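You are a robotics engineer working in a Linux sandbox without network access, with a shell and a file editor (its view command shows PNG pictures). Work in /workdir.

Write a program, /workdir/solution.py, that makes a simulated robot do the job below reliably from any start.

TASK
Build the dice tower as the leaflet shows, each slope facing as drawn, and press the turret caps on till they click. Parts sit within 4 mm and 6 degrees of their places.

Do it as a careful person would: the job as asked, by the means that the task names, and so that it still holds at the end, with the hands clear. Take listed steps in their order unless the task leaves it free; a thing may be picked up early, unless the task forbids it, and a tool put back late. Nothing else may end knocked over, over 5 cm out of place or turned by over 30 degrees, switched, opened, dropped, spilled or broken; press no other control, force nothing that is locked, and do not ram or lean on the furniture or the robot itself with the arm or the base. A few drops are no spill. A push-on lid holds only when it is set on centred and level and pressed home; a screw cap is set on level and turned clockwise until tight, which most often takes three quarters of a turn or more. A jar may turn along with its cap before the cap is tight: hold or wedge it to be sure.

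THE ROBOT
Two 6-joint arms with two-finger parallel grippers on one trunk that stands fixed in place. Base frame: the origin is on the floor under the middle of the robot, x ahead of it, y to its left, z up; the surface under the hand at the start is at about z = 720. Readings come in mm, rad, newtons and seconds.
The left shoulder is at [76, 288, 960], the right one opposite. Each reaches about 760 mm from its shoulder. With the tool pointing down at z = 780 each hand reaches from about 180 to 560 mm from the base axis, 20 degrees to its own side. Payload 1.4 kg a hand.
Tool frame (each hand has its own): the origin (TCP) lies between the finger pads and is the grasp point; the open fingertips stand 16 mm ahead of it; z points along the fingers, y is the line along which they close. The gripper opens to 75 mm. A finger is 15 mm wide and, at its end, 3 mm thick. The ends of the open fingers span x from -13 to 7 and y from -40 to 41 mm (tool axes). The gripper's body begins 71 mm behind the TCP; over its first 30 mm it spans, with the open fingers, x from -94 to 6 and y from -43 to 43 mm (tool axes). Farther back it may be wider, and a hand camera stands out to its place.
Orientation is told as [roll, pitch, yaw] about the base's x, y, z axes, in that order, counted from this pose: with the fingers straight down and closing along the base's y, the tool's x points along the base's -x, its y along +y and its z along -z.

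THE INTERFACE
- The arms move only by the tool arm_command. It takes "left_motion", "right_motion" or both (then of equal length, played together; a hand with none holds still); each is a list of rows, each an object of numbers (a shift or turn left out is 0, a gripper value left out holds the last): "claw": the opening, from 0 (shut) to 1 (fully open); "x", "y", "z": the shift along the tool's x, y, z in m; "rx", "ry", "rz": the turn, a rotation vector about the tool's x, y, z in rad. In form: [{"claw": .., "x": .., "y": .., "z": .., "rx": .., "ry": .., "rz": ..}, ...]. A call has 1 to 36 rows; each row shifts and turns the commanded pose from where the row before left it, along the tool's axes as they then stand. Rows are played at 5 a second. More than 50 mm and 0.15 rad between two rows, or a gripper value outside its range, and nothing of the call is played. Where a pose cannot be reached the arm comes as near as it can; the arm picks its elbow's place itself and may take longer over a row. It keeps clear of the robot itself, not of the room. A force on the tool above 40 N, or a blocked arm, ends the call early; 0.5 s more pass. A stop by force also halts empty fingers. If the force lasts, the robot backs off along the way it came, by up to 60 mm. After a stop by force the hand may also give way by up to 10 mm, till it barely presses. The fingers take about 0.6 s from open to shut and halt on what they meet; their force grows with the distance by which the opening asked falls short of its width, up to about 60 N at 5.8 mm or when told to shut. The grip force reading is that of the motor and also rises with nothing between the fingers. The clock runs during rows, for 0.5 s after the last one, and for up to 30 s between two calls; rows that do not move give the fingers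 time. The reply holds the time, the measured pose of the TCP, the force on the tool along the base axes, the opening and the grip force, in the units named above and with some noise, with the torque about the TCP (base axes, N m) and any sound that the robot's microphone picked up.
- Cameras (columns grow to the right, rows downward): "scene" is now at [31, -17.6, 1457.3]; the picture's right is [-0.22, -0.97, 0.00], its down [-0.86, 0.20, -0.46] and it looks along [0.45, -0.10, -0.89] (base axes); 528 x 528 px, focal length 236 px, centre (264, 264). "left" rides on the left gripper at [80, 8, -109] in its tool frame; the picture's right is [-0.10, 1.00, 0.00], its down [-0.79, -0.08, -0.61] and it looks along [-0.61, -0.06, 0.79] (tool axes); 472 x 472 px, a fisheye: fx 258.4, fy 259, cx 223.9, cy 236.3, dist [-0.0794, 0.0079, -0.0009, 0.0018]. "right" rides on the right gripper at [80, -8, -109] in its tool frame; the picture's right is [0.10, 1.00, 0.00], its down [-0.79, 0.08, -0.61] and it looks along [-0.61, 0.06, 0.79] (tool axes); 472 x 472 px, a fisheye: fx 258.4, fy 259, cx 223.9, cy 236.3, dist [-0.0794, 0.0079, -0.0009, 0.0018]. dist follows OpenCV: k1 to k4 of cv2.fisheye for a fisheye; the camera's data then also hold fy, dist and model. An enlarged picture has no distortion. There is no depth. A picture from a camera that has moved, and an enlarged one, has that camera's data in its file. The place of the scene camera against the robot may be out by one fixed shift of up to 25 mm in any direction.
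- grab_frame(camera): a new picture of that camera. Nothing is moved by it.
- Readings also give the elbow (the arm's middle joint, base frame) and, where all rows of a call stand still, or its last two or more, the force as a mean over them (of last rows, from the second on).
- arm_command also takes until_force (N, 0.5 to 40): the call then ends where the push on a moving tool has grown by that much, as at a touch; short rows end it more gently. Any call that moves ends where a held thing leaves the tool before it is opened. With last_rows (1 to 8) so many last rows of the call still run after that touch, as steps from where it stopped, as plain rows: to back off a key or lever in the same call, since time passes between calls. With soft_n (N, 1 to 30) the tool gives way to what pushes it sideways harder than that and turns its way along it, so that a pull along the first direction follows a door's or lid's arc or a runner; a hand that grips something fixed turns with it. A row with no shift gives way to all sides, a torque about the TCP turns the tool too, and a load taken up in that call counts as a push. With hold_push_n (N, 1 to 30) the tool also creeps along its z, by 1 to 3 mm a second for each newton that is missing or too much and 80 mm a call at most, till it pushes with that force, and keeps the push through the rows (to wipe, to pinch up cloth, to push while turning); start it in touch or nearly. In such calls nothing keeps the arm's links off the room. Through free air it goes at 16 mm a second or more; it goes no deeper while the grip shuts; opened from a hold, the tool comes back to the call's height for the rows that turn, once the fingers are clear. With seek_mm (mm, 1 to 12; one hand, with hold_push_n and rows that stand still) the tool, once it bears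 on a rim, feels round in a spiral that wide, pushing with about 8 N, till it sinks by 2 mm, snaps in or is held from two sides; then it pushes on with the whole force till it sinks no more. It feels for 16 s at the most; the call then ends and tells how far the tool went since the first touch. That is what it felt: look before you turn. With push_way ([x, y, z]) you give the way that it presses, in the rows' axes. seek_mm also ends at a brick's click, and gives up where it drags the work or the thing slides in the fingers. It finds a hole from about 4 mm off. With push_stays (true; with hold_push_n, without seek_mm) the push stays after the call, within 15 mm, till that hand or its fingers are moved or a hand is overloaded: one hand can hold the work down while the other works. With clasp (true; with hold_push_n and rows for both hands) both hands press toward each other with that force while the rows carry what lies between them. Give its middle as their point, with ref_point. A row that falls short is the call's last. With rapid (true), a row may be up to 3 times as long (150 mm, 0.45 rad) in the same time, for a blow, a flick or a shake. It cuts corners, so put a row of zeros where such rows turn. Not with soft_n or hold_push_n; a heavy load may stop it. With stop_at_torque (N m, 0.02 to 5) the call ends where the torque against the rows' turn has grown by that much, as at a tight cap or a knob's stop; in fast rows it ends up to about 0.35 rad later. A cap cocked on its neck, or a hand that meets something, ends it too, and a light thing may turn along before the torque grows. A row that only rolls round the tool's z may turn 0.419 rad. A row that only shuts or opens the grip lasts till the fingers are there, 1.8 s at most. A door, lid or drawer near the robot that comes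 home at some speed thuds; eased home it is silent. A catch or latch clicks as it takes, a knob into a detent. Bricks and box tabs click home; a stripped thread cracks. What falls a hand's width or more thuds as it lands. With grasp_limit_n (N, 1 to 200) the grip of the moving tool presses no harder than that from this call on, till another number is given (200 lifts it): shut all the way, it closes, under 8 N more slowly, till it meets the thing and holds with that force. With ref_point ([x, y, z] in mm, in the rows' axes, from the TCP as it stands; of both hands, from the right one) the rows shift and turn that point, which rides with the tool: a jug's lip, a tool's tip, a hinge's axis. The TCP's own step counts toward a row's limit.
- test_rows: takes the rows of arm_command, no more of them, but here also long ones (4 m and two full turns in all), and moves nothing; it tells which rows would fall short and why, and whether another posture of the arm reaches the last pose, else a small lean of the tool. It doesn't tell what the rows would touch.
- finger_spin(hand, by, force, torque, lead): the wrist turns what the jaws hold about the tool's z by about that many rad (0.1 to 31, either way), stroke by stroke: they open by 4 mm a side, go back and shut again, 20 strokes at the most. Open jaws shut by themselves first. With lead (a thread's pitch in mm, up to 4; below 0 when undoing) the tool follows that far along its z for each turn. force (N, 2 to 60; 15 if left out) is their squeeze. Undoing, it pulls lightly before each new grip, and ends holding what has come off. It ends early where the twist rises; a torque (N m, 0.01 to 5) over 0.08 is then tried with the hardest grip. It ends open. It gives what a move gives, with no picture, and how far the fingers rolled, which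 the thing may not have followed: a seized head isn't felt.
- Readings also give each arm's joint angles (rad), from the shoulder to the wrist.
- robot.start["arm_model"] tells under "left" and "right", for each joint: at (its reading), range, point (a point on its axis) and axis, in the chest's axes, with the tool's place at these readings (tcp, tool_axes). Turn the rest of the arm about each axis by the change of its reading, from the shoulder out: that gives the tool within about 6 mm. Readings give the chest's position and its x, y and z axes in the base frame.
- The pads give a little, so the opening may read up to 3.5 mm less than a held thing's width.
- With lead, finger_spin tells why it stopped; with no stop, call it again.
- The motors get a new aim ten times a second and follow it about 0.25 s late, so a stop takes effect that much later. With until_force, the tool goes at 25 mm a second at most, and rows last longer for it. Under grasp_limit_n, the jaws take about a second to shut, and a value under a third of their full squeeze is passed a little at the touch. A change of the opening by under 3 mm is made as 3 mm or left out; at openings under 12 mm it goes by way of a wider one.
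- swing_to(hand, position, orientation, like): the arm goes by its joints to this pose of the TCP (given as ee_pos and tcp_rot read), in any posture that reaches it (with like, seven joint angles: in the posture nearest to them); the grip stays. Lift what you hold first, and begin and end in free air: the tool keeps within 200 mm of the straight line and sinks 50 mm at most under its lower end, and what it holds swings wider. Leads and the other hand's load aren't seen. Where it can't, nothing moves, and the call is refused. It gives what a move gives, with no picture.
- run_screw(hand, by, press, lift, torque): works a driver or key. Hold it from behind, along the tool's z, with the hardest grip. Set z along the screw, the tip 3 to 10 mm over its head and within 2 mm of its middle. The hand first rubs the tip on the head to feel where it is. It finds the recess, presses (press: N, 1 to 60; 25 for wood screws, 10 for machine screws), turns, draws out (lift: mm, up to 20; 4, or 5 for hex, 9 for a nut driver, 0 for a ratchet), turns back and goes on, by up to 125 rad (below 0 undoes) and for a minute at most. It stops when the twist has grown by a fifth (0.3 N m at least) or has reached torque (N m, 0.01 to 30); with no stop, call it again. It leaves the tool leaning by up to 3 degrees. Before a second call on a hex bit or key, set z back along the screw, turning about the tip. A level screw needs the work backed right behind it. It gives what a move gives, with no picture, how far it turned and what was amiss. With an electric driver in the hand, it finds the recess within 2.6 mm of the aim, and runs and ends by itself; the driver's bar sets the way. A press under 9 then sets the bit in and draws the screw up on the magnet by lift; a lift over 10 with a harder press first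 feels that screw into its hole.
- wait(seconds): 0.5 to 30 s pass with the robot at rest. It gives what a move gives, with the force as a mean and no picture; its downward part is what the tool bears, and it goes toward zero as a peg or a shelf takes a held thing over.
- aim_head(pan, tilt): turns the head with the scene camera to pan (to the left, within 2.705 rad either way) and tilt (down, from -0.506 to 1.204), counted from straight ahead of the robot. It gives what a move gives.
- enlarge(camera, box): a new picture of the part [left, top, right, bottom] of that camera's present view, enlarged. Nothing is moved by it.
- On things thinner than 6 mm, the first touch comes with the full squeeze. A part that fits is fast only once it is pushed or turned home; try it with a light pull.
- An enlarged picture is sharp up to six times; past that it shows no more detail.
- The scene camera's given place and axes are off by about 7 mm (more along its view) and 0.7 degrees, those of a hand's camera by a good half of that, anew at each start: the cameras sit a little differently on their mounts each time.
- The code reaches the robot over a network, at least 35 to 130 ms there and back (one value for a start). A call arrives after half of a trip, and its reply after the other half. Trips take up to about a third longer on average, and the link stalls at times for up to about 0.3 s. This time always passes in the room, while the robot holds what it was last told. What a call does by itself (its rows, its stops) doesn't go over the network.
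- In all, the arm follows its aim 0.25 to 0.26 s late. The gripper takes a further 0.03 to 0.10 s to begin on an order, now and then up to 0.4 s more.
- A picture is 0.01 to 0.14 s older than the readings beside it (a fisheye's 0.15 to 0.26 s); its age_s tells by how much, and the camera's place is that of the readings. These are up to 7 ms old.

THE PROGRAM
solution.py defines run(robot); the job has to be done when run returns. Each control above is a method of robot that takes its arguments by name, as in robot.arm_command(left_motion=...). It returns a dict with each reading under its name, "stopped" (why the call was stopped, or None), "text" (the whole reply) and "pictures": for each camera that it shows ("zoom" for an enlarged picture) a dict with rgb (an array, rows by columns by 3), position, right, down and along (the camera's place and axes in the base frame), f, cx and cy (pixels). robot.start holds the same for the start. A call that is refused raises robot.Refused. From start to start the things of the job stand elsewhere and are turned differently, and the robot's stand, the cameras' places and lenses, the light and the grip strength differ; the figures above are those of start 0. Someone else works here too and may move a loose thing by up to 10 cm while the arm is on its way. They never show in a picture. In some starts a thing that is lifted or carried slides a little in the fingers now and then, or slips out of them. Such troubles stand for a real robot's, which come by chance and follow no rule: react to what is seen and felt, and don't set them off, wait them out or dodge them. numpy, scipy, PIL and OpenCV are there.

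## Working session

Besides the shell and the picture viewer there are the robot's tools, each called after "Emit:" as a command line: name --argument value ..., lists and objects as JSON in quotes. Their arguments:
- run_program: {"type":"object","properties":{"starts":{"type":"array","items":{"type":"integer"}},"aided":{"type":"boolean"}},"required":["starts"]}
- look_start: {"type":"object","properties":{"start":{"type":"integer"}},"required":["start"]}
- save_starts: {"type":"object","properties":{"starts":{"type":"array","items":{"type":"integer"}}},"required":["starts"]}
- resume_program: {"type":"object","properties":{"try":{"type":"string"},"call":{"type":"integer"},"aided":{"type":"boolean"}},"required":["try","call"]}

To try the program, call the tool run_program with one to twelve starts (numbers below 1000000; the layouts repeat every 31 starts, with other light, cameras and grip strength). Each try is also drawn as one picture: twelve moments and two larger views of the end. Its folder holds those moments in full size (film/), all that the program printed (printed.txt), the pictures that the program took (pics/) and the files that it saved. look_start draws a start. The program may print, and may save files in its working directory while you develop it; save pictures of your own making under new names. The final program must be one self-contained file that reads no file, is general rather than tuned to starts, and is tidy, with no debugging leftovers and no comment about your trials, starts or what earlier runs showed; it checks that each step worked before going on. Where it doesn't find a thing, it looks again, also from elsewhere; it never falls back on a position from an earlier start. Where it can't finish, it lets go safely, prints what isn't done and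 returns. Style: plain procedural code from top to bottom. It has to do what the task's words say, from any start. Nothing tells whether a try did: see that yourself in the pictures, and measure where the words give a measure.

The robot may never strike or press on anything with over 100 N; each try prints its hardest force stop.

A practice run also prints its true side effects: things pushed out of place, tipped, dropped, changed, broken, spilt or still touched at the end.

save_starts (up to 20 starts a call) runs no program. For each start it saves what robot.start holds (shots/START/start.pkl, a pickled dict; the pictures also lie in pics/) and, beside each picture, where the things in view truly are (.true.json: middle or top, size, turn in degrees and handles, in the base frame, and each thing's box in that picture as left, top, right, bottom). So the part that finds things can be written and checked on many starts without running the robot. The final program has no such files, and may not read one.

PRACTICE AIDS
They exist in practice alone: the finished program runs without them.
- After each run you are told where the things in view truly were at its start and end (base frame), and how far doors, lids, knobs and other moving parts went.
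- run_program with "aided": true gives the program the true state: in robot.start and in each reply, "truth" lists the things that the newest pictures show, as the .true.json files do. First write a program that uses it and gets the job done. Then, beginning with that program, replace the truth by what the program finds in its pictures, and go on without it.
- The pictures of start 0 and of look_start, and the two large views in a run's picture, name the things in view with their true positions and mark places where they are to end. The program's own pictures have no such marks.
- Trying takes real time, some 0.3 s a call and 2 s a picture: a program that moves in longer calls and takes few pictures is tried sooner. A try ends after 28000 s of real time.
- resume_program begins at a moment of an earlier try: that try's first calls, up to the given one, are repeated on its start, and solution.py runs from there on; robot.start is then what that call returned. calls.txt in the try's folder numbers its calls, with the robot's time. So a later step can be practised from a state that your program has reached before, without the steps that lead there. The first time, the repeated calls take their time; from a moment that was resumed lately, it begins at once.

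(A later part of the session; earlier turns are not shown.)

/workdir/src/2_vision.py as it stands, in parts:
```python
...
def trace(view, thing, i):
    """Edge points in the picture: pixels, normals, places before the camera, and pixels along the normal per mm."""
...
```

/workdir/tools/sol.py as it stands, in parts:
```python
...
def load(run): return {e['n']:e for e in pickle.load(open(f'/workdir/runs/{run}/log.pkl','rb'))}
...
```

```bash
cd /workdir && cat src/7_plan.py src/8_track.py; cat tools/tail.py tools/rp.py tools/build.py
```

```text
# ---------------------------------------------------------------- planning grasps

PAD = 8.0
ACROSS = {X: turn(Z, np.pi / 2), Y: np.eye(4), Z: turn(X, np.pi / 2)}


def hold(point, width, cost, across=ACROSS[Y], pad=PAD, tilts=range(0, 360, 10)):
    """A point of a part that may lie between the pads, pad ahead of the TCP, with the tool tilted by these degrees."""
    poses = shift(*point) @ across @ turn(Y, np.radians(tilts))[:, None] @ spins(2) @ shift(0, 0, -pad)
    return [Record(pose=pose, width=width, cost=cost) for pose in poses.reshape(-1, 4, 4)]


SLOPE_HOLDS = ([hold((x, 0, 26), 58, abs(x) / 60) for x in (-20, -10, 0, 10, 20)]
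               + [hold((0, y, 28), 66, 3, ACROSS[X]) for y in (-23.5, 23.5)])
PANEL_HOLDS = [hold((x, 0, z), 4, abs(x) / 50 + (z - 118) / 20) for x in (-20, 0, 20) for z in (118, 123, 127)]
HOLDS = dict(
    base=[hold((0, 0, 123), 53, 1)] + [hold((x, y, 20), 10, abs(x - 75) / 40) for x in (80, 110, 150) for y in (-57, 57)],
    ramp=SLOPE_HOLDS, chute=SLOPE_HOLDS, wall=PANEL_HOLDS, window=PANEL_HOLDS, gate=PANEL_HOLDS,
    post=[hold((0, 0, z), 18, (z - 120) / 40) for z in (120, 130, 138)],
    crown=[hold((0, 52, z), 12, (z - 19) / 6) for z in (20, 22)],
    cap=([hold((0, 0, z), 22, (z - 8.5) / 6, pad=10.5, tilts=range(35, 330, 5)) for z in (8.5, 10.5)]
         + [hold((0, 0, 15.2), 30.5, 5, ACROSS[Z], 11, np.arange(0, 30, 2.5))]
         + [hold((0, 0, 8), 24, 7, turn(X, askew), 10.5, range(40, 330, 10)) for askew in (-0.27, 0.27)]),
    fence=[hold((x, 0, 24), 6, abs(x) / 50) for x in (-20, 0, 20)])
STANDING = ("base", "ramp", "chute", "crown", "cap")


def grasps_of(kind):
    """The grasps in which the hand keeps clear of the part: the tool's pose in the part's frame, a width and a cost."""
    grasps = []
    for grasp in sum(HOLDS[kind], []):
        balls = hand_balls(grasp.width + 2)
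        room = box_distances(moved(grasp.pose, balls[:, :3]), np.eye(4), KINDS[kind].model.boxes) - balls[:, 3]
        if kind == "cap" or room.min() > 0.5:
            grasps.append(grasp)
    return grasps


def place_at(pose, rise, aside=(0, 0), lean=1.25, cost=0.0, step=None):
    """Where a part may lie. It comes down from rise above it, which it may reach from aside; lean limits the tool."""
    return Record(pose=pose, rise=rise, aside=aside, lean=lean, cost=cost, step=step)


def seat_place(step, base_pose):
    rise = max(step.entries[0] + 25, KINDS[step.kind].rise)
    return place_at(base_pose @ step.seat, rise, base_pose[:2, :2] @ step.aside, step.lean, step=step)


def openings(width):
    """A narrow and a wide opening of the fingers for a thing of this width."""
    return min(max(width + 8, 13), OPEN), min(width + 20, OPEN)


def tool_poses(kind, place, grasps):
    """The tool's poses at a place, for each turn of the part that looks the same and each grasp."""
    return (place.pose @ spins(KINDS[kind].folds))[:, None] @ np.array([grasp.pose for grasp in grasps])


def grasp_costs(arm, kind, place, grasps):
    """How awkward each of those poses is for the arm; infinite where it cannot take them."""
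    tools = tool_poses(kind, place, grasps)
    lean, askew = np.arccos(-tools[..., 2, 2].clip(-1, 1)), np.abs(tools[..., 2, 1])
    lowest = (tools[..., 2, :] @ HAND_OUTLINE.T).min(-1) - askew * [grasp.width / 2 + 4 for grasp in grasps]
    fit_for = (lean < place.lean) & (askew < (0.3 if kind != "cap" else 0.1)) & (lowest > ground(place.pose[:3, 3]))
    costs, extra = np.full(lean.shape, np.inf), 0
    for above in (shift(), shift(*place.aside, place.rise)):
        joints = joints_for(arm, above @ tools[fit_for])
        spare = leeway(arm, joints)
        extra = extra + np.where(spare > 0.03, 3 * np.exp(-spare / 0.09) + 0.15 * np.nan_to_num(joints[:, 4]) ** 2, np.inf)
    costs[fit_for] = extra + (1.5 * (lean / place.lean) ** 2 + 6 * askew + [grasp.cost for grasp in grasps])[fit_for]
    return costs


def room_at(arm, kind, grasp, tool, rise, gap, things):
    """The least room that the open hand has in a grasp and on the way up from it."""
    heights = np.r_[0, 7, np.arange(15, rise, 15), rise]
    joints = joints_for(arm, np.array([shift(0, 0, height) @ tool for height in heights]))
    itself = [new_thing(kind, tool @ inverse(grasp.pose))] if kind != "cap" else []
    if leeway(arm, joints).min() < 0 or clearance(arm, joints[:6], gap, itself).min() < 0.8:
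        return -1.0
    return clearance(arm, joints, gap, things, floor=False).min()


def plan_hop(part, goals, stages):
    """The first hop of the easiest way to bring a part to one of the goals, perhaps by way of other places.

    Gives the arm, the grasp, the tool's pose at the start, the place to go to and the tool's pose there.
    """
    holder = next((arm for arm in world.arms if arm.held is part), None)
    grasps = world.grasps[part.kind] + ([Record(pose=inverse(holder.grip), width=holder.gap, cost=0.0)] if holder else [])
    places = [place_at(part.pose, part.rise), *goals, *stages]
    things = [thing for thing in world.things if thing is not part]
    costs = np.array([[grasp_costs(arm, part.kind, place, grasps) for arm in world.arms] for place in places], np.float32)
    checked = np.zeros(costs.shape, bool)
    costs[0] += np.array([[[4.0 * part.failures.count(arm.name)]] for arm in world.arms])
    if holder:
        costs[0], checked[0] = np.inf, True
        costs[0, world.arms.index(holder), 0, -1] = 0
    easiest, tolls = costs.min(2), np.array([place.cost for place in places])
    for _ in range(1500):
        onward = [np.where([place in goals for place in places], tolls, np.inf)]
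        carried = []
        for _ in range(4):
            carried.append((easiest + onward[-1][:, None, None]).min(0))
            onward.append((easiest + carried[-1]).min((1, 2)) + tolls + 4)
        hops = int(np.argmin([costs_left[0] for costs_left in onward]))
        if not np.isfinite(onward[hops][0]):
            break
        visits, here = [], 0
        for left in range(hops - 1, -1, -1):
            a, g = np.unravel_index((easiest[here] + carried[left]).argmin(), easiest[here].shape)
            there = (easiest[:, a, g] + onward[left]).argmin()
            visits += [(p, a, costs[p, a, :, g].argmin(), g) for p in (here, there)]
            here = there
        tools = [tool_poses(part.kind, places[p], [grasps[g]])[s, 0] for p, _, s, g in visits]
        doubtful = [(visit, tool) for visit, tool in zip(visits, tools) if not checked[visit]]
        if not doubtful:
            return world.arms[visits[0][1]], grasps[visits[0][3]], tools[0], places[visits[1][0]], tools[1]
        for (p, a, s, g), tool in doubtful:
            room = room_at(world.arms[a], part.kind, grasps[g], tool, places[p].rise, grasps[g].width + 5, things)
            costs[p, a, s, g] += np.inf if room < 1.2 else 2.5 / (room - 0.7) + max(10 - room, 0) / 10 - 0.8
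            checked[p, a, s, g], easiest[p, a, g] = True, costs[p, a, :, g].min()
    raise Trouble(f"no way to take the {part.kind}")


def footprint(kind, poses):
    shape = KINDS[kind].model
    return moved(poses, np.vstack([shape.edges[::len(shape.edges) // 60 + 1], shape.spots[:40]])) * (1, 1, 0)


def set_on_table(kind, poses):
    """Those of the poses at which a part rests level on the table or on a board, raised to that height."""
    rim = footprint(kind, poses)
    levels = np.array([ground(rim + (x, y, 0)) for x, y in product((-9, 9), (-9, 9))])
    poses = poses.copy()
    poses[:, 2, 3] += levels.max((0, 2))
    return poses[(np.ptp(levels, axis=(0, 2)) == 0) & (depth_inside(world.table, rim).min(1) > 25)]


def free_places(part, count, margin, rest=np.eye(4)):
    """Places where a part can rest, away from all else and from the building site."""
    dice, tries = world.dice, 1500
    poses = turn(Z, dice.uniform(-np.pi, np.pi, tries)) @ resting(part.kind, rest)
    poses[:, :2, 3] += dice.uniform((220, -450), (600, 520), (tries, 2))
    poses = set_on_table(part.kind, poses)
    rim = footprint(part.kind, poses) + (TABLE + 14) * UP
    room = distances(rim, [thing for thing in world.things if thing is not part], 100).min(1)
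    if part.kind != "base":
        room = np.minimum(room, distances(rim, [new_thing("base", world.site)], 160).min(1) - 50)
    return [place_at(pose, KINDS[part.kind].rise, cost=20 / spare) for pose, spare in zip(poses[room > margin][:count], room[room > margin])]


# ---------------------------------------------------------------- keeping track of the parts

def the_base():
    return all_of("base")[0]


def built_in():
    return [thing for thing in world.things if thing.seat is not None]


def loose_parts():
    return [thing for thing in world.things if thing.kind in HOLDS and thing.kind != "base" and thing.seat is None
            and all(thing is not arm.held for arm in world.arms)]


def set_pose(part, pose):
    part.pose = pose
    if part.kind == "base":
        for thing in built_in():
            thing.pose = pose @ thing.seat


def middle_of(part):
    return moved(part.pose, KINDS[part.kind].model.middle)


def screens_besides(*parts):
    things = world.things + [thing for arm in world.arms for thing in arm_things(arm)]
    return as_screens([thing for thing in things if thing not in parts])


def gap_between(kind, a, b):
    """How far apart two poses of a part are in mm and degrees, counting turns that look the same as none."""
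    middle = KINDS[kind].model.middle
    angle = min(length(to_step(inverse(a @ spin) @ b)[3:]) for spin in spins(KINDS[kind].folds))
    if KINDS[kind].folds > 4:
        angle = np.arccos(min(a[:3, 2] @ b[:3, 2], 1))
    return length(moved(a, middle) - moved(b, middle)), np.degrees(angle)


def find_again(view, part, mm, degrees, good=0.55, trust=0.035):
    """Looks for a part near where it was, first as lying level, then a little farther off; tells whether it is there."""
    screens, tries = screens_besides(part), [(part.pose, mm, degrees, good), (part.pose, np.multiply(3, mm), 3 * degrees, good)]
    level = levelled(part.kind, part.pose)
    if level is not None and not part.racked and all(arm.held is not part for arm in world.arms):
        tries.insert(0, (level, mm, (0.6, 0.6, degrees), good + 0.1))
    for *doubts, enough in tries:
        pose, quality = identify([view], part.kind, *doubts, screens, 0.25, 1 if part.racked else trust)
        if quality > enough:
            set_pose(part, pose)
            return True
    return False


def search_table(view):
    """Looks for all parts that are not accounted for."""
    for kind in ("crown", "chute", "ramp", "cap", "post", "fence", "gate", "wall", "window"):
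        upright, *others = KINDS[kind].rests
        for rests in ([upright, *others],) if kind == "cap" else ([upright], others):
            missing = sum(step.kind == kind for step in STEPS) - len(all_of(kind))
            if missing > 0:
                for part in find_parts(view, kind, missing, rests):
                    part.pose = settled(kind, part.pose)
                    world.things.append(part)
                    find_again(view, part, (3, 3, 0.5), 2)


def find_tower(view):
    """Looks over the whole table for the base with all that has been built on it."""
    base, parts = the_base(), built_in()
    pieces = [solid(moved(part.seat, piece.points), piece.paint) for part in parts for piece in KINDS[part.kind].model.solids]
    KINDS["tower"] = kind_of(model(base_pieces() + pieces, 4.0), "brown")
    known = world.things
    world.things = [thing for thing in known if thing.kind in ("rack", "leaflet")]
    found = find_parts(view, "tower", 1, [np.eye(4)])
    world.things = known
    if not found:
        raise Trouble("the base is not to be seen")
    set_pose(base, found[0].pose)


def survey():
    """With the arms out of the way, checks where everything is and looks for what has gone astray."""
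    for arm in world.arms:
        park(arm)
    view = overview()
    if all(arm.held is not the_base() for arm in world.arms) and not find_again(view, the_base(), (3, 3, 1), 1):
        find_tower(view)
    for part in loose_parts():
        edges = KINDS[part.kind].model.edges
        in_view = share_in_sight(world.head[None, :3, 3], moved(part.pose, edges[::len(edges) // 40 + 1]),
                                 [thing for thing in world.things if thing is not part and thing.kind not in UNSEEN])[0]
        before = part.pose
        if not find_again(view, part, (3, 3, 1.5), 2.5, 0.5) and in_view > 0.5:
            world.things.remove(part)
        elif np.all(np.less(gap_between(part.kind, before, part.pose), (7, 6))):
            part.pose = before
    search_table(view)


def look_around():
    """Looks for missing parts with the hands' cameras, where the head may not see them."""
    for arm, (x, y) in product(world.arms, ((330, 0), (560, 0), (330, 330), (560, 330))):
        if len([thing for thing in world.things if thing.kind in HOLDS]) > len(STEPS):
            break
        park(other(arm))
        point = np.array([x, y * arm.side, TABLE])
        postures, eyes = viewpoints(arm, point, 300, 420, obstacles(arm), 50)
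        if len(postures):
            travel(arm, postures[(unit(eyes - point)[:, 2] + world.dice.uniform(0, 0.3, len(eyes))).argmax()])
            search_table(hand_view(arm, point, 230))


def first_survey():
    """Finds the base and the rack, calibrates the arms and the cameras on them, and finds the loose parts."""
    for tilt in (1.0, 0.92, 1.08):
        world.robot.aim_head(pan=0.0, tilt=tilt)
        note(world.robot.wait(seconds=0.5))
        world.head = camera_pose(world.robot.grab_frame(camera="scene")["pictures"]["scene"])
        view = overview()
        map_table(view)
        found = [part for kind in ("base", "full_rack") for part in find_parts(view, kind, 1, [np.eye(4)], 12)]
        if len(found) == 2:
            break
    else:
        raise Trouble("the base and the rack are not to be seen")
    base, rack = found
    base_as_seen, clutter = base.pose, new_thing("clutter", shift(0, 0, TABLE))
    world.things += [base, rack, clutter]
    calibrate_arms(base)
    world.things.remove(clutter)
    view = overview()
    calibrate_head(view, base, rack, base_as_seen)
    rack.kind = "rack"
    map_table(view)
    take_stock(view, rack)
    search_table(view)
import pickle, time, traceback, os
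OPT = dict(m.split('=') for m in MODE if '=' in m)
D = Record(n=0, t=0.0, depth=0, trace=open('trace.txt', 'w', buffering=1), states={}, last=None, t0=time.time(), readings=[])
def say(*a): D.trace.write('%4d %6.1f %s%s\n' % (D.n, D.t, ' ' * D.depth, ' '.join(str(x) for x in a)))
def fmt(v, k=1): return '[' + ' '.join('%.*f' % (k, x) for x in np.ravel(v)) + ']'
class Logged:
    def __init__(self, robot): self.robot = robot; self.start = robot.start; self.Refused = robot.Refused
    def __getattr__(self, name):
        def call(**kw):
            r = getattr(self.robot, name)(**kw); D.n += 1
            if 'time' in r:
                D.t = r['time']; D.last = r
                D.readings.append((D.n, name, {k: v for k, v in r.items() if k not in ('pictures', 'text', 'truth')}, [a.aim for a in getattr(world, 'arms', [])]))
                odd = {k: v for k, v in r.items() if not k.startswith(('left', 'right', 'chest', 'head', 'time', 'text', 'pictures', 'truth')) and v is not None}
                odd.update({i: l for i, l in enumerate(r['text'].split('\n')) if not l.startswith(('left_', 'right_', 'chest', 'head', 'time'))and l.strip() and l not in getattr(D, 'told', ())})
                D.told = getattr(D, 'told', set()) | {l for l in odd.values() if isinstance(l, str) and not any(w in l for w in ('click', 'thud', 'sound', 'stop'))}
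                if odd: say('!!', str(odd)[:200])
            if r.get('truth'): D.truth = r['truth']; D.readings.append((D.n, 'truth', D.truth, None))
            return r
        return call
def state(*extra):
    return pickle.dumps((D.n, {k: v for k, v in world.__dict__.items() if k not in ('robot', 'lenses', 'grasps')}, extra))
def flat(x):
    if isinstance(x, Record): return ('R', {k: flat(v) for k, v in x.__dict__.items()}, id(x))
    if isinstance(x, (list, tuple)): return ('L' if isinstance(x, list) else 'T', [flat(v) for v in x])
    return ('V', x)
def unflat(x, seen):
    if x[0] == 'R':
        if x[2] not in seen: seen[x[2]] = Record(); seen[x[2]].__dict__.update({k: unflat(v, seen) for k, v in x[1].items()})
        return seen[x[2]]
    if x[0] in 'LT': return (list if x[0] == 'L' else tuple)(unflat(v, seen) for v in x[1])
    return x[1]
def snap(name, args):
    w = Record(**{k: v for k, v in world.__dict__.items() if k not in ('robot', 'lenses', 'grasps')})
    with open('states.pkl', 'ab') as f: pickle.dump((D.n, D.t, name, getattr(D, 'step', -1), flat([w, list(args)])), f)
def brief(x):
    if isinstance(x, Record):
        if hasattr(x, 'side'): return x.name
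        if hasattr(x, 'failures'): return '%s@%s' % (x.kind, fmt([*x.pose[:3, 3], np.degrees(heading(x.pose)), np.degrees(np.arccos(min(x.pose[2, 2], 1)))], 0))
        if hasattr(x, 'entries'): return 'step%d' % [i for i, s in enumerate(STEPS) if s.kind == x.kind and np.allclose(s.seat, x.seat)][0]
        if hasattr(x, 'aside'): return 'place%s' % fmt([*x.pose[:3, 3], np.degrees(heading(x.pose))], 0)
        if hasattr(x, 'width'): return 'grasp%s' % fmt([*moved(x.pose, (0, 0, PAD)), x.width], 0)
        return ''
    if isinstance(x, np.ndarray) and x.shape == (4, 4): return 'T%s' % fmt([*x[:3, 3], np.degrees(np.arccos(np.clip(-x[2, 2], -1, 1)))], 0)
    if isinstance(x, (float, np.floating)): return '%.2f' % x
    if isinstance(x, (bool, np.bool_, int, str)): return str(x)
    if isinstance(x, tuple): return ' '.join(brief(v) for v in x)
    return ''
def hook(name, before=True, after=None, keep=False):
    inner = globals()[name]
    def outer(*a, **k):
        if name == 'do_step': D.step = STEPS.index(a[0])
        if keep: snap(name, a)
        if before: say(name, brief(a))
        D.depth += 1; t0 = time.process_time(); n0 = D.n; p0 = [x.pose.copy() for x in a if hasattr(x, 'failures')]
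        try: r = inner(*a, **k)
        except (Trouble, Replan) as e:
            if not hasattr(e, 'told'): e.told = True; say('RAISE', name, repr(e))
            raise
        finally: D.depth -= 1
        if after: say('=', name, after(r, a, Record(cpu=time.process_time() - t0, calls=D.n - n0, p0=p0)))
        return r
    globals()[name] = outer
def change(a, b): s = to_step(inverse(a) @ b); return fmt(b[:3, 3] - a[:3, 3]) + fmt(np.degrees(a[:3, :3] @ s[3:]))
for name in ('take', 'set_down', 'build_in', 'survey', 'back_off', 'look_around', 'find_tower', 'let_go', 'post_watch', 'hover_at', 'first_survey'): hook(name, keep=name in ('survey', 'post_watch'))
for name in ('do_step', 'ready_base'): hook(name, keep=True)
hook('plan_hop', False, lambda r, a, i: brief(r) + ' q' + fmt(joints_for(r[0], r[2]), 2) + fmt(joints_for(r[0], r[4]), 2) + ' cpu %.1f' % i.cpu, True)
hook('line_up', False, lambda r, a, i: '%.2f in %d' % (r, i.calls))
hook('lower_to', True, lambda r, a, i: '%s h %.1f' % (r, height_over(a[1], a[0].held)))
hook('push_on', False, lambda r, a, i: fmt(a[1]) + ' z %.1f F' % hand_pose(a[0])[2, 3] + fmt(r.get(a[0].name + '_mean force', r[a[0].name + '_contact_force'])))
hook('set_fingers', False, lambda r, a, i: '%.1f -> %.1f' % (a[1], a[0].gap))
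hook('route', False, lambda r, a, i: '%s %d cpu %.1f' % (a[0].name, len(r), i.cpu))
hook('sight_base', False, lambda r, a, i: bool(r))
hook('calibrate_arms', False, lambda r, a, i: ' '.join(fmt(x.offsets * 1e3, 0) for x in world.arms))
hook('search_table', False, lambda r, a, i: ' '.join(brief(t) for t in loose_parts()) + ' cpu %.1f' % i.cpu)
_identify, _fit, _follow = identify, fit, follow
def identify(*a, **k):
    r = _identify(*a, **k); D.q = getattr(D, 'q', [])[-1:] + [r[1]]; return r
def fit(views, bodies, *a, **k):
    _fit(views, bodies, *a, **k); D.fit = ' '.join('%.0f/%d' % (b.agree * 100, b.count) for b in bodies)
def follow(arm, path, *a, **k):
    r = _follow(arm, path, *a, **k)
    if OPT.get('moves'): say('.', arm.name, len(path), 'miss', fmt(hand_pose(arm)[:3, 3] - tool_pose(arm, np.array(path[-1]))[:3, 3]), fmt((joints_now(arm) - path[-1]) * 1e3, 0))
    return r
NAMES = {'dice tower base':'base','dice ramp':'ramp','dice chute':'chute','corner post':'post','wall panel':'wall','window panel':'window','gate panel':'gate','tower crown':'crown','end fence':'fence','turret cap':'cap'}
def vs_truth(part):
    c = [np.array(t['centre']) for t in getattr(D, 'truth', []) if NAMES.get(t.get('name')) == part.kind and 'centre' in t]
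    return ' vs truth ' + fmt(min((middle_of(part) - x for x in c), key=length)) if c else ''
hook('look_at_part', False, lambda r, a, i: '%s q %.2f %s tilt %.1f' % (r, D.q[-1], change(i.p0[0], a[1].pose), np.degrees(np.arccos(min(a[1].pose[2, 2], 1)))) + vs_truth(a[1]), True)
hook('look_at_work', False, lambda r, a, i: '%s d %s in base %s cpu %.1f' % (D.fit, change(i.p0[0], a[1].pose), fmt(to_step(inverse(the_base().pose) @ a[1].pose) * (1, 1, 1, 57.3, 57.3, 57.3)), i.cpu) + vs_truth(a[1]), True)
_run = run
def run(robot):
    robot = Logged(robot); first = 0
    try:
        if 'resume' in OPT:
            folder, n = OPT['resume'].split(':'); folder = '/workdir/runs/' + folder
            world.lenses = pickle.load(open(folder + '/lenses.pkl', 'rb')); world.grasps = {kind: grasps_of(kind) for kind in HOLDS}; world.robot = robot
            pickle.dump(world.lenses, open('lenses.pkl', 'wb'))
            with open(folder + '/states.pkl', 'rb') as f:
                while True:
                    s = pickle.load(f)
                    if s[0] == int(n) and s[2] in ('do_step', 'ready_base'): break
            world.__dict__.update(unflat(s[4], {})[0].__dict__); D.n, D.t, first = s[0], s[1], s[3]
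        else:
            pickle.dump(robot.start['pictures'], open('lenses.pkl', 'wb'))
            if 'steps' not in OPT: return _run(robot)
            set_up(robot); first_survey(); first = -1
        if first < 0: persist(ready_base)
        for k in eval('list(%s)' % OPT.get('steps', 'range(17)')):
            if k >= first: persist(do_step, STEPS[k])
        for arm in world.arms: park(arm)
    except Trouble as e: print('Stopped', e)
    except Exception: print(traceback.format_exc()[-700:]); say(traceback.format_exc())
    finally:
        pickle.dump(D.readings, open('readings.pkl', 'wb')); print('calls', D.n, 'sim', D.t, 'real %.0f cpu %.0f' % (time.time() - D.t0, time.process_time()))
"""rp.py run:n ... : replays the look whose result line in trace.txt has call number n"""
from sol import *
ims=[]
for item in sys.argv[1:]:
    run,n=item.split(':'); s=[s for s in states(run) if s[0]<int(n) and s[2].startswith('look')][-1]; args=restore(run,s); LAST.all=[]
    try: r=globals()[s[2]](*args)
    except Trouble as e: r=e
    print(item,s[2],r,[[(round(b.agree,2),int(b.count)) for b in f[1]] for f in LAST.all]); ims+=overlays(max(LAST.all,key=lambda f:f[1][-1].agree))
mont(ims,'/workdir/v/a.png',3 if len(ims)!=4 else 2,640)
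import glob,sys
def source(): return ''.join(open(f).read() for f in sorted(glob.glob('/workdir/src/[0-9]*.py')))
if __name__=='__main__':
    s=source()
    if len(sys.argv)>1: s+='\n\nMODE=%r\n'%sys.argv[1:]+open('/workdir/tools/tail.py').read()
    open('/workdir/solution.py','w').write(s); print(s.count('\n'),'lines')
```

```bash
cd /workdir && for s in 0 1 2 3 4 5 8 9; do echo "== $s"; grep -n "RAISE" runs/016_start$s/trace.txt | cut -c1-130 | awk '{$1="";print}' | head -24; tail -1 runs/016_start$s/printed.txt; done
```

```text
== 0
 628 1143.6 RAISE build_in Trouble('the wall does not sit right')
 638 1163.0 RAISE plan_hop Trouble('no way to take the wall')
 645 1169.5 RAISE plan_hop Trouble('no way to take the wall')
 652 1175.5 RAISE plan_hop Trouble('no way to take the wall')
 659 1181.4 RAISE plan_hop Trouble('no way to take the wall')
 666 1188.4 RAISE plan_hop Trouble('no way to take the wall')
 673 1194.3 RAISE plan_hop Trouble('no way to take the wall')
calls 673 sim 1194.3 real 3039 cpu 109
== 1
 337 645.8 RAISE build_in Trouble('the post does not sit right')
 860 1551.4 RAISE build_in Trouble('the crown does not sit right')
 963 1717.2 RAISE build_in Trouble('the crown does not sit right')
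 1938.0 RAISE build_in Trouble('the crown does not go into its place')
 1956.3 RAISE plan_hop Trouble('no way to take the crown')
 2127.3 RAISE build_in Trouble('the crown does not go into its place')
 2146.3 RAISE plan_hop Trouble('no way to take the crown')
 2192.5 RAISE build_in Trouble('the crown does not sit right')
calls 1268 sim 2192.5 real 6193 cpu 188
== 2
 114 247.8 RAISE take Trouble('the left arm was stopped: stopped in row 8 (left hand): the held thing left the tool; the co
 632 1054.4 RAISE build_in Trouble('the post does not sit right')
 646 1078.8 RAISE take Trouble('the post is not where it was')
 971 1553.1 RAISE post_watch Trouble('the left arm was stopped: stopped in row 7 (left hand): the arm was blocked (forearm
 1650.5 RAISE look_at_work Trouble('the tower is not where it was')
 1802.5 RAISE look_at_work Trouble('the tower is not where it was')
 1828.0 RAISE plan_hop Trouble('no way to take the window')
 1843.8 RAISE plan_hop Trouble('no way to take the window')
 1848.2 RAISE plan_hop Trouble('no way to take the window')
 2443.4 RAISE hover_at Trouble('the window is not in the fingers as it was')
calls 1534 sim 2443.4 real 6903 cpu 196
== 3
 201 441.5 RAISE set_down Trouble('the left arm was stopped: stopped in row 11 (left hand): the held thing left the tool; t
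 262 554.3 RAISE build_in Trouble('the right arm was stopped: stopped in row 8 (right hand): the held thing left the tool;
 317 648.3 RAISE plan_hop Trouble('no way to take the post')
 326 664.4 RAISE plan_hop Trouble('no way to take the post')
 333 668.2 RAISE plan_hop Trouble('no way to take the post')
 340 672.0 RAISE plan_hop Trouble('no way to take the post')
 347 675.9 RAISE plan_hop Trouble('no way to take the post')
 354 679.8 RAISE plan_hop Trouble('no way to take the post')
 360 679.8 RAISE plan_hop Trouble('no way to take the post')
calls 360 sim 679.8 real 1573 cpu 78
== 4
 77 182.4 RAISE take Trouble('the left arm was stopped: stopped in row 7 (left hand): the held thing left the tool; the com
 129 277.8 RAISE set_down Trouble('the right arm was stopped: stopped in row 6 (right hand): the held thing left the tool;
 183 380.5 RAISE take Trouble('the right arm was stopped: stopped in row 9 (right hand): the held thing left the tool; the
 199 413.1 RAISE take Trouble('the ramp is not where it was')
 210 434.4 RAISE take Trouble('the ramp is not where it was')
 221 456.3 RAISE take Trouble('the ramp is not where it was')
 232 478.2 RAISE take Trouble('the ramp is not where it was')
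 244 503.8 RAISE take Trouble('the ramp is not where it was')
 256 530.2 RAISE take Trouble('the ramp is not where it was')
calls 256 sim 530.2 real 1037 cpu 92
== 5
 363 715.5 RAISE build_in Trouble('the post does not sit right')
 511 981.5 RAISE build_in Trouble('the wall does not sit right')
 803 1496.4 RAISE build_in Trouble('the crown does not sit right')
 827 1540.3 RAISE take Trouble('the right arm was stopped: stopped in row 7 (right hand): the held thing left the tool; the
 842 1575.7 RAISE do_step Trouble('a crown is missing')
 855 1619.6 RAISE do_step Trouble('a crown is missing')
 865 1638.2 RAISE find_tower Trouble('the base is not to be seen')
 878 1684.8 RAISE do_step Trouble('a crown is missing')
 892 1742.4 RAISE do_step Trouble('a crown is missing')
calls 892 sim 1742.4 real 4286 cpu 231
== 8
 72 171.6 RAISE take Trouble('the base is not where it was')
 83 191.0 RAISE take Trouble('the base is not where it was')
 105 235.0 RAISE set_down Trouble('the base is not in the fingers as it was')
 136 286.1 RAISE take Trouble('the left arm was stopped: stopped in row 9 (left hand): the held thing left the tool; the co
 151 313.9 RAISE take Trouble('the base is not where it was')
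 267 506.6 RAISE take Trouble('the chute is not where it was')
 279 528.1 RAISE take Trouble('the chute is not where it was')
 361 672.2 RAISE take Trouble('the post is not where it was')
 372 685.3 RAISE take Trouble('the post is not where it was')
 383 697.3 RAISE take Trouble('the post is not where it was')
 394 709.1 RAISE take Trouble('the post is not where it was')
 405 720.9 RAISE take Trouble('the post is not where it was')
 416 732.8 RAISE take Trouble('the post is not where it was')
 427 744.7 RAISE take Trouble('the post is not where it was')
calls 427 sim 744.7 real 1614 cpu 89
== 9
 52 127.1 RAISE take Trouble('the chute is not where it was')
 62 145.5 RAISE take Trouble('the chute is not where it was')
 72 163.3 RAISE take Trouble('the chute is not where it was')
 82 181.5 RAISE take Trouble('the chute is not where it was')
 92 200.4 RAISE take Trouble('the chute is not where it was')
 102 219.2 RAISE take Trouble('the chute is not where it was')
 112 237.5 RAISE take Trouble('the chute is not where it was')
calls 112 sim 237.5 real 494 cpu 60
```

```bash
cd /workdir && show(){ awk -v a=$2 -v b=$3 '$1>=a && $1<=b' runs/016_start$1/trace.txt | grep -v ' \. ' | cut -c1-210; }; show 2 96 114; echo; show 3 185 201; echo; show 3 240 262; echo; show 4 60 77; echo; show 4 112 129; echo; show 4 165 183
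```

```text
  96  211.5   = look_at_part True q 0.88 [2.3 -0.9 -8.2][-1.0 -5.1 -0.0] tilt 5.7 vs truth [-3.4 1.4 1.4]
  98  215.4   = line_up 1.35 in 1
  99  217.4   let_go right 55
 101  220.3    = set_fingers 19.3 -> 19.7
 103  222.4   = look_at_part True q 0.91 [1.1 -0.9 -1.7][-0.1 1.1 -0.1] tilt 0.3 vs truth [-3.7 2.5 2.0]
 103  222.4 ready_base 
 103  222.4 do_step step0
 103  222.4  = plan_hop left grasp[-20 0 26 58] T[455 346 753 30] place[385 -111 745 -13] T[361 -106 778 30] q[0.23 0.79 1.68 0.76 0.52 1.74][-0.99 0.87 1.43 0.46 -0.35 -0.70] cpu 0.2
 103  222.4  = route right 1 cpu 0.0
 104  228.2  take left ramp@[457 322 720 -85 0] grasp[-20 0 26 58] T[455 346 753 30]
 105  229.6   = set_fingers 75.0 -> 75.0
 105  229.6   = route left 1 cpu 0.0
 106  237.0   !! {17: "left joints allow a turn about the tool's z of: [0.175, -4.014]"}
 107  237.0   = look_at_part True q 0.91 [-2.9 -2.5 -1.5][0.0 0.5 -0.2] tilt 0.5 vs truth [-11.0 4.5 -1.5]
 108  239.2   = line_up 0.65 in 1
 110  241.8   = look_at_part True q 0.84 [-0.0 -0.3 -0.3][-0.2 -0.1 -0.0] tilt 0.5 vs truth [-11.1 4.3 -1.8]
 111  243.5    !! {17: "left joints allow a turn about the tool's z of: [0.175, -3.84]"}
 111  243.5   = line_up 0.97 in 1
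 112  245.0   = set_fingers 0.0 -> 57.3
 113  247.0   !! {'stopped': 'stopped in row 8 (left hand): the held thing left the tool; the commanded pose is now the measured one', 'stopped in row 8 (left hand)': 'the held thing left the tool; the commande
 114  247.8   RAISE take Trouble('the left arm was stopped: stopped in row 8 (left hand): the held thing left the tool; the commanded pose is now the measured one')
 114  247.8 back_off left

 187  408.1   = look_at_work 90/1652 90/505 90/783 d [0.1 0.7 0.7][0.3 0.7 1.1] in base [-0.2 0.6 67.0 -0.4 0.2 -179.0] cpu 0.5 vs truth [8.4 -6.2 -0.2]
 187  408.1 do_step step2
 187  408.1  = plan_hop left grasp[0 0 26 58] T[266 347 762 10] place[559 216 720 -86] T[559 218 754 10] q[0.45 0.43 2.36 0.49 0.11 -0.70][-0.02 1.12 1.06 0.94 0.17 -1.66] cpu 0.1
 187  408.1  = route right 1 cpu 0.0
 189  418.9  take left chute@[265 346 728 -114 0] grasp[0 0 26 58] T[266 347 762 10]
 190  420.5   = set_fingers 75.0 -> 74.9
 190  420.5   = route left 1 cpu 0.0
 191  426.0   !! {17: "left joints allow a turn about the tool's z of: [2.967, -1.396]"}
 192  426.0   = look_at_part True q 0.90 [-2.8 0.3 -1.1][-0.6 0.5 0.3] tilt 0.8 vs truth [12.8 -4.3 -1.1]
 193  428.2   = line_up 2.27 in 1
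 194  430.9   !! {17: "left joints allow a turn about the tool's z of: [2.967, -0.698]"}
 195  430.9   = look_at_part True q 0.77 [0.2 0.2 -0.4][0.2 -0.1 -0.1] tilt 0.6 vs truth [12.9 -4.2 -1.5]
 196  432.8   = line_up 0.55 in 1
 197  434.4    !! {19: "left joints allow a turn about the tool's z of: [2.967, -0.873]"}
 197  434.4   = set_fingers 0.0 -> 57.4
 199  437.0   = look_at_part True q 0.77 [0.2 -0.1 -0.3][-0.0 0.0 0.1] tilt 0.7 vs truth [12.5 -3.9 -0.4]
 199  437.0  set_down left place[559 216 720 -86] T[559 218 754 10]
 199  437.0   = route left 1 cpu 0.0
 200  440.7   !! {'stopped': 'stopped in row 11 (left hand): the held thing left the tool; the commanded pose is now the measured one', 'stopped in row 11 (left hand)': 'the held thing left the tool; the comman
 201  441.5   RAISE set_down Trouble('the left arm was stopped: stopped in row 11 (left hand): the held thing left the tool; the commanded pose is now the measured one')
 201  441.5 back_off left

 240  514.0   = lower_to True h 0.1
 241  515.7   = push_on [0.0 0.0 -6.0] z 864.0 F[-0.6 1.4 2.2]
 241  515.7   let_go left 52.00
 243  519.0    = set_fingers 66.9 -> 67.3
 247  521.2   = look_at_work 92/850 94/308 87/273 94/901 d [0.1 -0.4 0.8][-0.1 -0.4 0.0] in base [0.3 -0.4 111.2 0.2 -0.3 0.1] cpu 0.8 vs truth [8.7 -6.7 -0.1]
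 247  521.2 do_step step3
 247  521.2  = plan_hop right grasp[0 0 130 18] T[257 -247 867 12] place[438 -33 728 -13] T[437 -35 865 20] q[0.30 -0.19 2.44 0.80 -0.20 -1.16][0.59 0.68 1.37 0.84 -0.24 -0.72] cpu 0.2
 247  521.2  = route left 1 cpu 0.0
 248  529.7  take right post@[257 -262 730 -6 8] grasp[0 0 130 18] T[257 -247 867 12]
 249  531.4   = set_fingers 38.0 -> 38.0
 249  531.4   = route right 1 cpu 0.0
 250  535.4   !! {17: "right joints allow a turn about the tool's z of: [3.491, -0.873]"}
 251  535.4   = look_at_part True q 0.83 [-5.7 2.8 1.4][0.1 0.9 -0.1] tilt 7.6 vs truth [3.1 -3.4 2.0]
 251  535.4   = line_up 2.00 in 0
 253  539.0   = look_at_part True q 0.76 [0.2 0.5 0.2][-0.1 0.0 0.2] tilt 7.7 vs truth [3.3 -2.7 2.2]
 257  545.9   = line_up 1.23 in 4
 258  547.5   = set_fingers 0.0 -> 17.5
 260  550.8   = look_at_part True q 0.79 [0.9 -1.3 0.8][0.6 -0.5 -0.2] tilt 6.6 vs truth [4.2 -4.5 4.2]
 260  550.8  build_in right place[438 -33 728 -13] T[437 -35 865 20]
 260  550.8   = route right 3 cpu 0.1
 261  553.4   !! {'stopped': 'stopped in row 8 (right hand): the held thing left the tool; the commanded pose is now the measured one', 'heard': 'thud', 'stopped in row 8 (right hand)': 'the held thing left the
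 262  554.3   RAISE build_in Trouble('the right arm was stopped: stopped in row 8 (right hand): the held thing left the tool; the commanded pose is now the measured one')
 262  554.3 back_off left
 262  554.3 back_off right

  60  157.1   = line_up 0.79 in 4
  62  158.7   = look_at_part True q 0.79 [-2.5 2.3 -3.0][0.6 0.4 -0.1] tilt 0.4 vs truth [2.4 15.0 -1.5]
  74  178.0   = line_up 2.25 in 12
  75  179.6   = set_fingers 0.0 -> 9.8
  76  181.6   !! {'stopped': 'stopped in row 7 (left hand): the held thing left the tool; the commanded pose is now the measured one', 'stopped in row 7 (left hand)': 'the held thing left the tool; the commande
  77  182.4   RAISE take Trouble('the left arm was stopped: stopped in row 7 (left hand): the held thing left the tool; the commanded pose is now the measured one')
  77  182.4 back_off left

 112  248.6   = set_fingers 30.0 -> 29.8
 112  248.6   = route right 1 cpu 0.0
 115  258.0   = look_at_part True q 0.91 [0.9 -1.6 0.3][0.3 0.3 -0.1] tilt 0.4 vs truth [4.7 10.9 0.4]
 116  259.8   = line_up 1.60 in 1
 118  262.0   = look_at_part True q 0.87 [0.2 -0.2 -0.9][-0.2 0.2 0.1] tilt 0.5 vs truth [5.1 10.9 -0.4]
 120  265.4   = line_up 0.81 in 2
 122  266.9   = look_at_part True q 0.81 [-0.4 0.7 0.6][0.1 -0.0 0.1] tilt 0.5 vs truth [4.8 11.5 0.1]
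 124  270.4   = line_up 0.98 in 2
 125  271.9   = set_fingers 0.0 -> 10.0
 127  274.5   = look_at_part True q 0.81 [-0.5 0.0 -0.6][0.5 -0.1 0.4] tilt 1.4 vs truth [4.0 12.3 0.7]
 127  274.5  set_down right place[380 -70 720 -13] T[471 -32 748 0]
 127  274.5   = route right 2 cpu 0.0
 128  276.9   !! {'stopped': 'stopped in row 6 (right hand): the held thing left the tool; the commanded pose is now the measured one', 'stopped in row 6 (right hand)': 'the held thing left the tool; the comman
 129  277.8   RAISE set_down Trouble('the right arm was stopped: stopped in row 6 (right hand): the held thing left the tool; the commanded pose is now the measured one')
 129  277.8 back_off left

 166  342.0   = line_up 1.30 in 1
 167  344.1   let_go left 55
 169  347.3    = set_fingers 19.3 -> 19.8
 171  349.5   = look_at_part True q 0.77 [-0.4 2.4 -1.6][0.5 0.4 -0.0] tilt 0.3 vs truth [4.8 14.0 0.2]
 171  349.5 ready_base 
 171  349.5 do_step step0
 171  349.5  = plan_hop right grasp[20 0 26 58] T[249 42 754 0] place[381 -70 743 -13] T[401 -75 777 0] q[1.12 0.85 1.55 0.74 0.00 -0.49][0.51 0.85 1.45 0.85 -0.00 0.73] cpu 0.4
 171  349.5  = route left 1 cpu 0.0
 172  357.5  take right ramp@[250 22 720 92 0] grasp[20 0 26 58] T[249 42 754 0]
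 173  359.3   = set_fingers 75.0 -> 75.0
 173  359.3   = route right 2 cpu 0.0
 174  367.3   !! {17: "right joints allow a turn about the tool's z of: [2.618, -0.349]"}
 176  369.2   = look_at_part True q 0.81 [-1.7 0.9 0.8][0.4 -0.0 0.3] tilt 0.4 vs truth [0.5 8.3 0.8]
 177  371.5    !! {17: "right joints allow a turn about the tool's z of: [2.618, -0.524]"}
 177  371.5   = line_up 1.88 in 1
 179  374.1   = look_at_part True q 0.80 [-0.1 0.4 -0.4][0.1 0.2 0.0] tilt 0.5 vs truth [0.5 8.7 0.4]
 180  376.0   = line_up 0.39 in 1
 181  377.6   = set_fingers 0.0 -> 57.2
 182  379.8   !! {'stopped': 'stopped in row 9 (right hand): the held thing left the tool; the commanded pose is now the measured one', 'stopped in row 9 (right hand)': 'the held thing left the tool; the comman
 183  380.5   RAISE take Trouble('the right arm was stopped: stopped in row 9 (right hand): the held thing left the tool; the commanded pose is now the measured one')
 183  380.5 back_off left
```

```bash
cd /workdir && cat > /tmp/s1.py <<'E'
import pickle,numpy as np
for s in (2,3,4,5,8):
    R=pickle.load(open(f'/workdir/runs/016_start{s}/readings.pkl','rb'))
    R2=[r for r in R if r[1]!='truth']
    for i,r in enumerate(R2):
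        st=r[2].get('stopped')
        if st and 'left the tool' in st:
            h='left' if '(left hand)' in st else 'right'
            print(s,r[0],st[:30],r[2].get('heard'))
            for q in R2[i-1:i+3]:
                d=q[2]; print('    ',q[0],q[1],d['time'],np.round(d[h+'_ee_pos']),d[h+'_finger_gap'],d[h+'_gripper_force'],d[h+'_contact_force'],d.get('heard'))
E
python3 /tmp/s1.py; cat runs/016_start4/calls.txt | sed -n 74,78p | cut -c1-300; ls runs/016_start4
```

```text
2 113 stopped in row 8 (left hand):  None
     112 arm_command 245.0 [464. 338. 754.] 57.3 56.9 [0.3, 0.3, 1.9] None
     113 arm_command 247.0 [465. 339. 813.] 0.0 37.6 [1.5, -0.3, -0.4] None
     114 swing_to 247.8 [464. 339. 812.] 0.0 43.6 [-0.3, 0.2, 0.4] None
     116 arm_command 249.6 [465. 339. 812.] 13.0 0.1 [-0.4, 0.0, 0.3] None
3 200 stopped in row 11 (left hand): None
     198 arm_command 437.0 [252. 344. 820.] 57.4 59.9 [0.4, 0.0, -0.1] None
     200 arm_command 440.7 [507. 261. 819.] 0.0 45.9 [-0.7, 0.5, -0.6] None
     201 swing_to 441.5 [507. 261. 819.] 0.0 45.9 [0.1, 0.3, 0.3] None
     203 arm_command 443.5 [507. 261. 819.] 12.9 0.1 [-0.7, -0.4, 0.0] None
3 261 stopped in row 8 (right hand): thud
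     259 arm_command 550.8 [ 249. -242.  956.] 17.2 59.7 [0.3, -0.4, -0.6] None
     261 arm_command 553.4 [ 312. -170. 1058.] 0.0 46.0 [-1.8, -1.1, -1.2] thud
     262 swing_to 554.3 [ 312. -170. 1059.] 0.0 46.1 [-1.1, -0.3, -1.7] None
     264 arm_command 556.4 [ 312. -171. 1059.] 12.9 0.1 [-2.3, -0.3, -2.5] None
4 76 stopped in row 7 (left hand):  None
     75 arm_command 179.6 [ 430. -118.  752.] 9.8 54.2 [0.5, -0.6, 0.5] None
     76 arm_command 181.6 [ 443. -120.  841.] 0.0 38.1 [-1.5, 0.6, 0.0] None
     77 swing_to 182.4 [ 447. -116.  846.] 0.0 37.4 [0.1, 0.5, -1.3] None
     79 arm_command 184.3 [ 452. -118.  859.] 13.0 0.1 [-0.9, 1.1, -0.5] None
4 128 stopped in row 6 (right hand): None
     126 arm_command 274.5 [455. -85. 794.] 9.8 54.0 [0.5, -1.0, -6.8] None
     128 arm_command 276.9 [529.   2. 893.] 0.0 41.7 [-1.5, -0.5, 0.0] None
     129 swing_to 277.8 [532.   8. 898.] 0.0 41.6 [1.1, 0.5, 0.5] None
     130 arm_command 279.3 [534.  10. 904.] 0.0 41.6 [0.2, 0.3, -0.8] None
4 182 stopped in row 9 (right hand): None
     181 arm_command 377.6 [253.  25. 756.] 57.2 54.1 [-0.6, -0.5, -0.2] None
     182 arm_command 379.8 [252.  21. 811.] 8.8 0.1 [-0.6, 0.4, -1.0] None
     183 swing_to 380.5 [252.  22. 811.] 0.0 41.6 [-0.5, 1.5, 0.3] None
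     184 arm_command 382.1 [252.  22. 811.] 0.0 41.5 [0.4, 0.8, 0.9] None
5 826 stopped in row 7 (right hand): None
     825 arm_command 1537.7 [ 372. -133.  907.] 11.1 56.0 [1.1, -0.3, 0.8] None
     826 arm_command 1539.5 [ 375. -132.  966.] 0.0 42.3 [0.3, 0.0, -2.3] None
     827 swing_to 1540.3 [ 375. -133.  966.] 0.0 43.1 [-0.6, -1.0, -1.2] None
     828 arm_command 1542.0 [ 375. -133.  966.] 0.0 43.1 [-1.2, 0.1, 0.0] None
8 135 stopped in row 9 (left hand):  None
     134 arm_command 283.1 [410. -97. 748.] 9.8 50.7 [0.2, -0.2, 0.1] None
     135 arm_command 285.3 [ 424. -116.  843.] 0.0 39.1 [-0.1, 0.3, -1.1] None
     136 swing_to 286.1 [ 429. -123.  851.] 0.0 38.9 [0.2, 0.0, -1.4] None
     138 arm_command 288.0 [ 432. -128.  858.] 13.0 0.0 [0.4, -0.5, -0.5] None
74 178.0 s arm_command
75 179.6 s arm_command
76 181.6 s arm_command
77 182.4 s swing_to
78 182.4 s enlarge
calls.txt
film
film.png
lenses.pkl
pics
printed.txt
readings.pkl
solution.py
states.pkl
trace.txt
```

```bash
cd /workdir && cat > tools/show <<'E'
#!/bin/bash
# show RUN a b [width]
awk -v a=$2 -v b=$3 '$1>=a && $1<=b' /workdir/runs/$1/trace.txt | grep -v '^ *[0-9]* *[0-9.]* *\. ' | grep -v "joints allow" | grep -v "= route" | sed 's/  */ /g; s/ cpu [0-9.]*//' | cut -c1-${4:-200}
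E
chmod +x tools/show; tools/show 016_start0 585 628; echo; tools/show 016_start1 318 337; echo;  tools/show 016_start5 352 363; echo; tools/show 016_start5 500 511; echo; tools/show 016_start2 620 632
```

```text
 586 1084.4 = look_at_work 76/701 82/1467 80/1554 76/1059 82/1373 88/456 89/1172 81/457 92/364 d [-0.3 0.0 1.7][-0.1 -0.9 0.1] in base [-4.8 47.3 203.2 -0.1 1.1 0.4] vs truth [-7.7 -1.6 0.8]
 599 1106.8 = line_up 3.98 in 12
 602 1106.8 = look_at_work 76/674 78/1418 80/1453 76/991 82/1335 82/467 88/1172 84/464 93/402 d [-0.2 -0.3 -0.2][-0.1 0.1 0.1] in base [-0.6 46.3 182.4 -0.2 0.2 0.4] vs truth [-6.3 -3.4 1.1]
 604 1111.3 = line_up 0.67 in 2
 605 1113.3 lower_to right step7 140
 606 1115.2 = lower_to True h 142.1
 606 1115.2 hover_at right step7 132
 609 1115.2 = look_at_work 76/748 75/1276 78/1520 78/887 84/1255 86/455 92/1051 81/480 93/345 d [0.2 -0.1 -0.1][-0.0 0.1 -0.0] in base [0.8 43.3 165.4 0.2 0.1 -0.0] vs truth [-6.9 -2.1 0.7]
 611 1119.7 = line_up 0.58 in 2
 614 1119.7 = look_at_work 76/815 82/1419 81/1447 81/850 81/1246 87/507 93/876 82/476 95/402 d [-0.1 0.0 0.2][0.0 0.0 0.0] in base [0.9 45.1 159.3 -0.2 0.7 0.1] vs truth [-6.8 -2.8 1.6]
 615 1122.5 = line_up 0.62 in 1
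 616 1124.5 lower_to right step7 0
 621 1136.0 = lower_to True h 0.1
 622 1137.6 = push_on [0.0 0.0 -6.0] z 868.1 F[0.1 0.4 3.2]
 622 1137.6 let_go right 80
 624 1140.8 = set_fingers 13.0 -> 13.0
 628 1143.6 = look_at_work 77/984 75/1236 78/1139 78/915 82/1272 87/359 88/1098 79/350 64/240 d [0.8 0.7 -0.5][3.1 -0.9 1.1] in base [1.2 44.8 22.1 3.7 -0.2 1.0] vs truth [-8.8 -3.5 0.1]
 628 1143.6 RAISE build_in Trouble('the wall does not sit right')
 628 1143.6 back_off left
 628 1143.6 back_off right

 319 619.2 = look_at_work 89/762 96/571 94/516 93/822 91/370 90/999 d [0.1 -0.0 1.1][-0.0 -0.0 -0.1] in base [-44.4 46.2 27.0 0.1 -0.4 90.9] vs truth [-8.5 0.2 2.0]
 323 626.5 = line_up 0.44 in 4
 324 628.5 lower_to right step4 0
 327 633.5 = push_on [1.3 1.3 -6.0] z 855.0 F[-0.6 -1.0 3.0]
 328 635.1 = push_on [-1.3 1.3 -6.0] z 854.7 F[-0.3 -1.7 4.7]
 329 636.7 = push_on [-1.3 -1.3 -6.0] z 854.2 F[-0.8 -0.5 4.8]
 330 638.4 = push_on [1.3 -1.3 -6.0] z 854.5 F[-1.9 -1.0 3.7]
 330 638.4 = lower_to True h 0.6
 331 640.0 = push_on [0.0 0.0 -6.0] z 854.5 F[-0.5 -0.3 4.6]
 331 640.0 let_go right 80
 333 643.1 = set_fingers 26.7 -> 27.2
 337 645.8 = look_at_work 86/1023 88/1067 90/503 95/883 91/360 85/1527 d [-0.2 1.5 2.5][0.2 -0.0 0.1] in base [-44.7 45.3 11.1 0.0 0.0 90.1] vs truth [-9.7 1.4 3.1]
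 337 645.8 RAISE build_in Trouble('the post does not sit right')
 337 645.8 back_off left
 337 645.8 back_off right

 354 704.2 = line_up 0.34 in 8
 355 706.2 lower_to right step5 0
 356 708.2 = lower_to True h 1.4
 357 709.8 = push_on [0.0 0.0 -6.0] z 855.6 F[-0.1 -0.2 4.2]
 357 709.8 let_go right 80
 359 712.9 = set_fingers 26.7 -> 27.3
 363 715.5 = look_at_work 83/1080 84/1416 90/881 89/1010 92/354 88/310 88/1398 d [-0.0 -0.1 2.4][0.1 0.2 0.2] in base [44.9 -44.7 11.3 -0.0 -0.0 90.1] vs truth [-4.0 -0.7 2.9]
 363 715.5 RAISE build_in Trouble('the post does not sit right')
 363 715.5 back_off left
 363 715.5 back_off right

 504 974.1 = lower_to True h 0.6
 505 975.7 = push_on [0.0 0.0 -6.0] z 867.1 F[-0.6 -0.6 2.9]
 505 975.7 let_go right 80
 507 978.9 = set_fingers 13.0 -> 13.0
 511 981.5 = look_at_work 83/917 79/789 86/807 81/889 90/1232 92/1104 88/417 83/394 67/238 d [-2.4 3.0 2.3][0.9 -0.7 0.4] in base [-4.4 46.8 25.0 0.8 -0.2 0.9] vs truth [-6.5 0.8 2.5]
 511 981.5 RAISE build_in Trouble('the wall does not sit right')
 511 981.5 back_off left
 511 981.5 back_off right

 622 1042.7 = push_on [1.3 1.3 -6.0] z 856.6 F[-0.2 -1.2 5.2]
 623 1044.2 = push_on [-1.3 1.3 -6.0] z 856.2 F[0.4 -1.6 6.3]
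 624 1045.8 = push_on [-1.3 -1.3 -6.0] z 855.7 F[1.4 -0.8 7.2]
 625 1047.3 = push_on [1.3 -1.3 -6.0] z 855.9 F[-0.8 -0.2 7.4]
 625 1047.3 = lower_to True h 0.7
 626 1048.9 = push_on [0.0 0.0 -6.0] z 856.0 F[-0.4 -0.8 7.3]
 626 1048.9 let_go right 80
 628 1051.8 = set_fingers 26.7 -> 27.2
 632 1054.4 = look_at_work 81/726 80/736 82/646 80/921 94/333 93/751 79/294 86/967 d [0.3 1.5 2.3][0.2 -0.4 1.0] in base [-44.9 -44.9 11.1 0.0 0.0 -179.4] vs truth [-1.5 3.2 3.5]
 632 1054.4 RAISE build_in Trouble('the post does not sit right')
 632 1054.4 back_off left
 632 1054.4 back_off right
```

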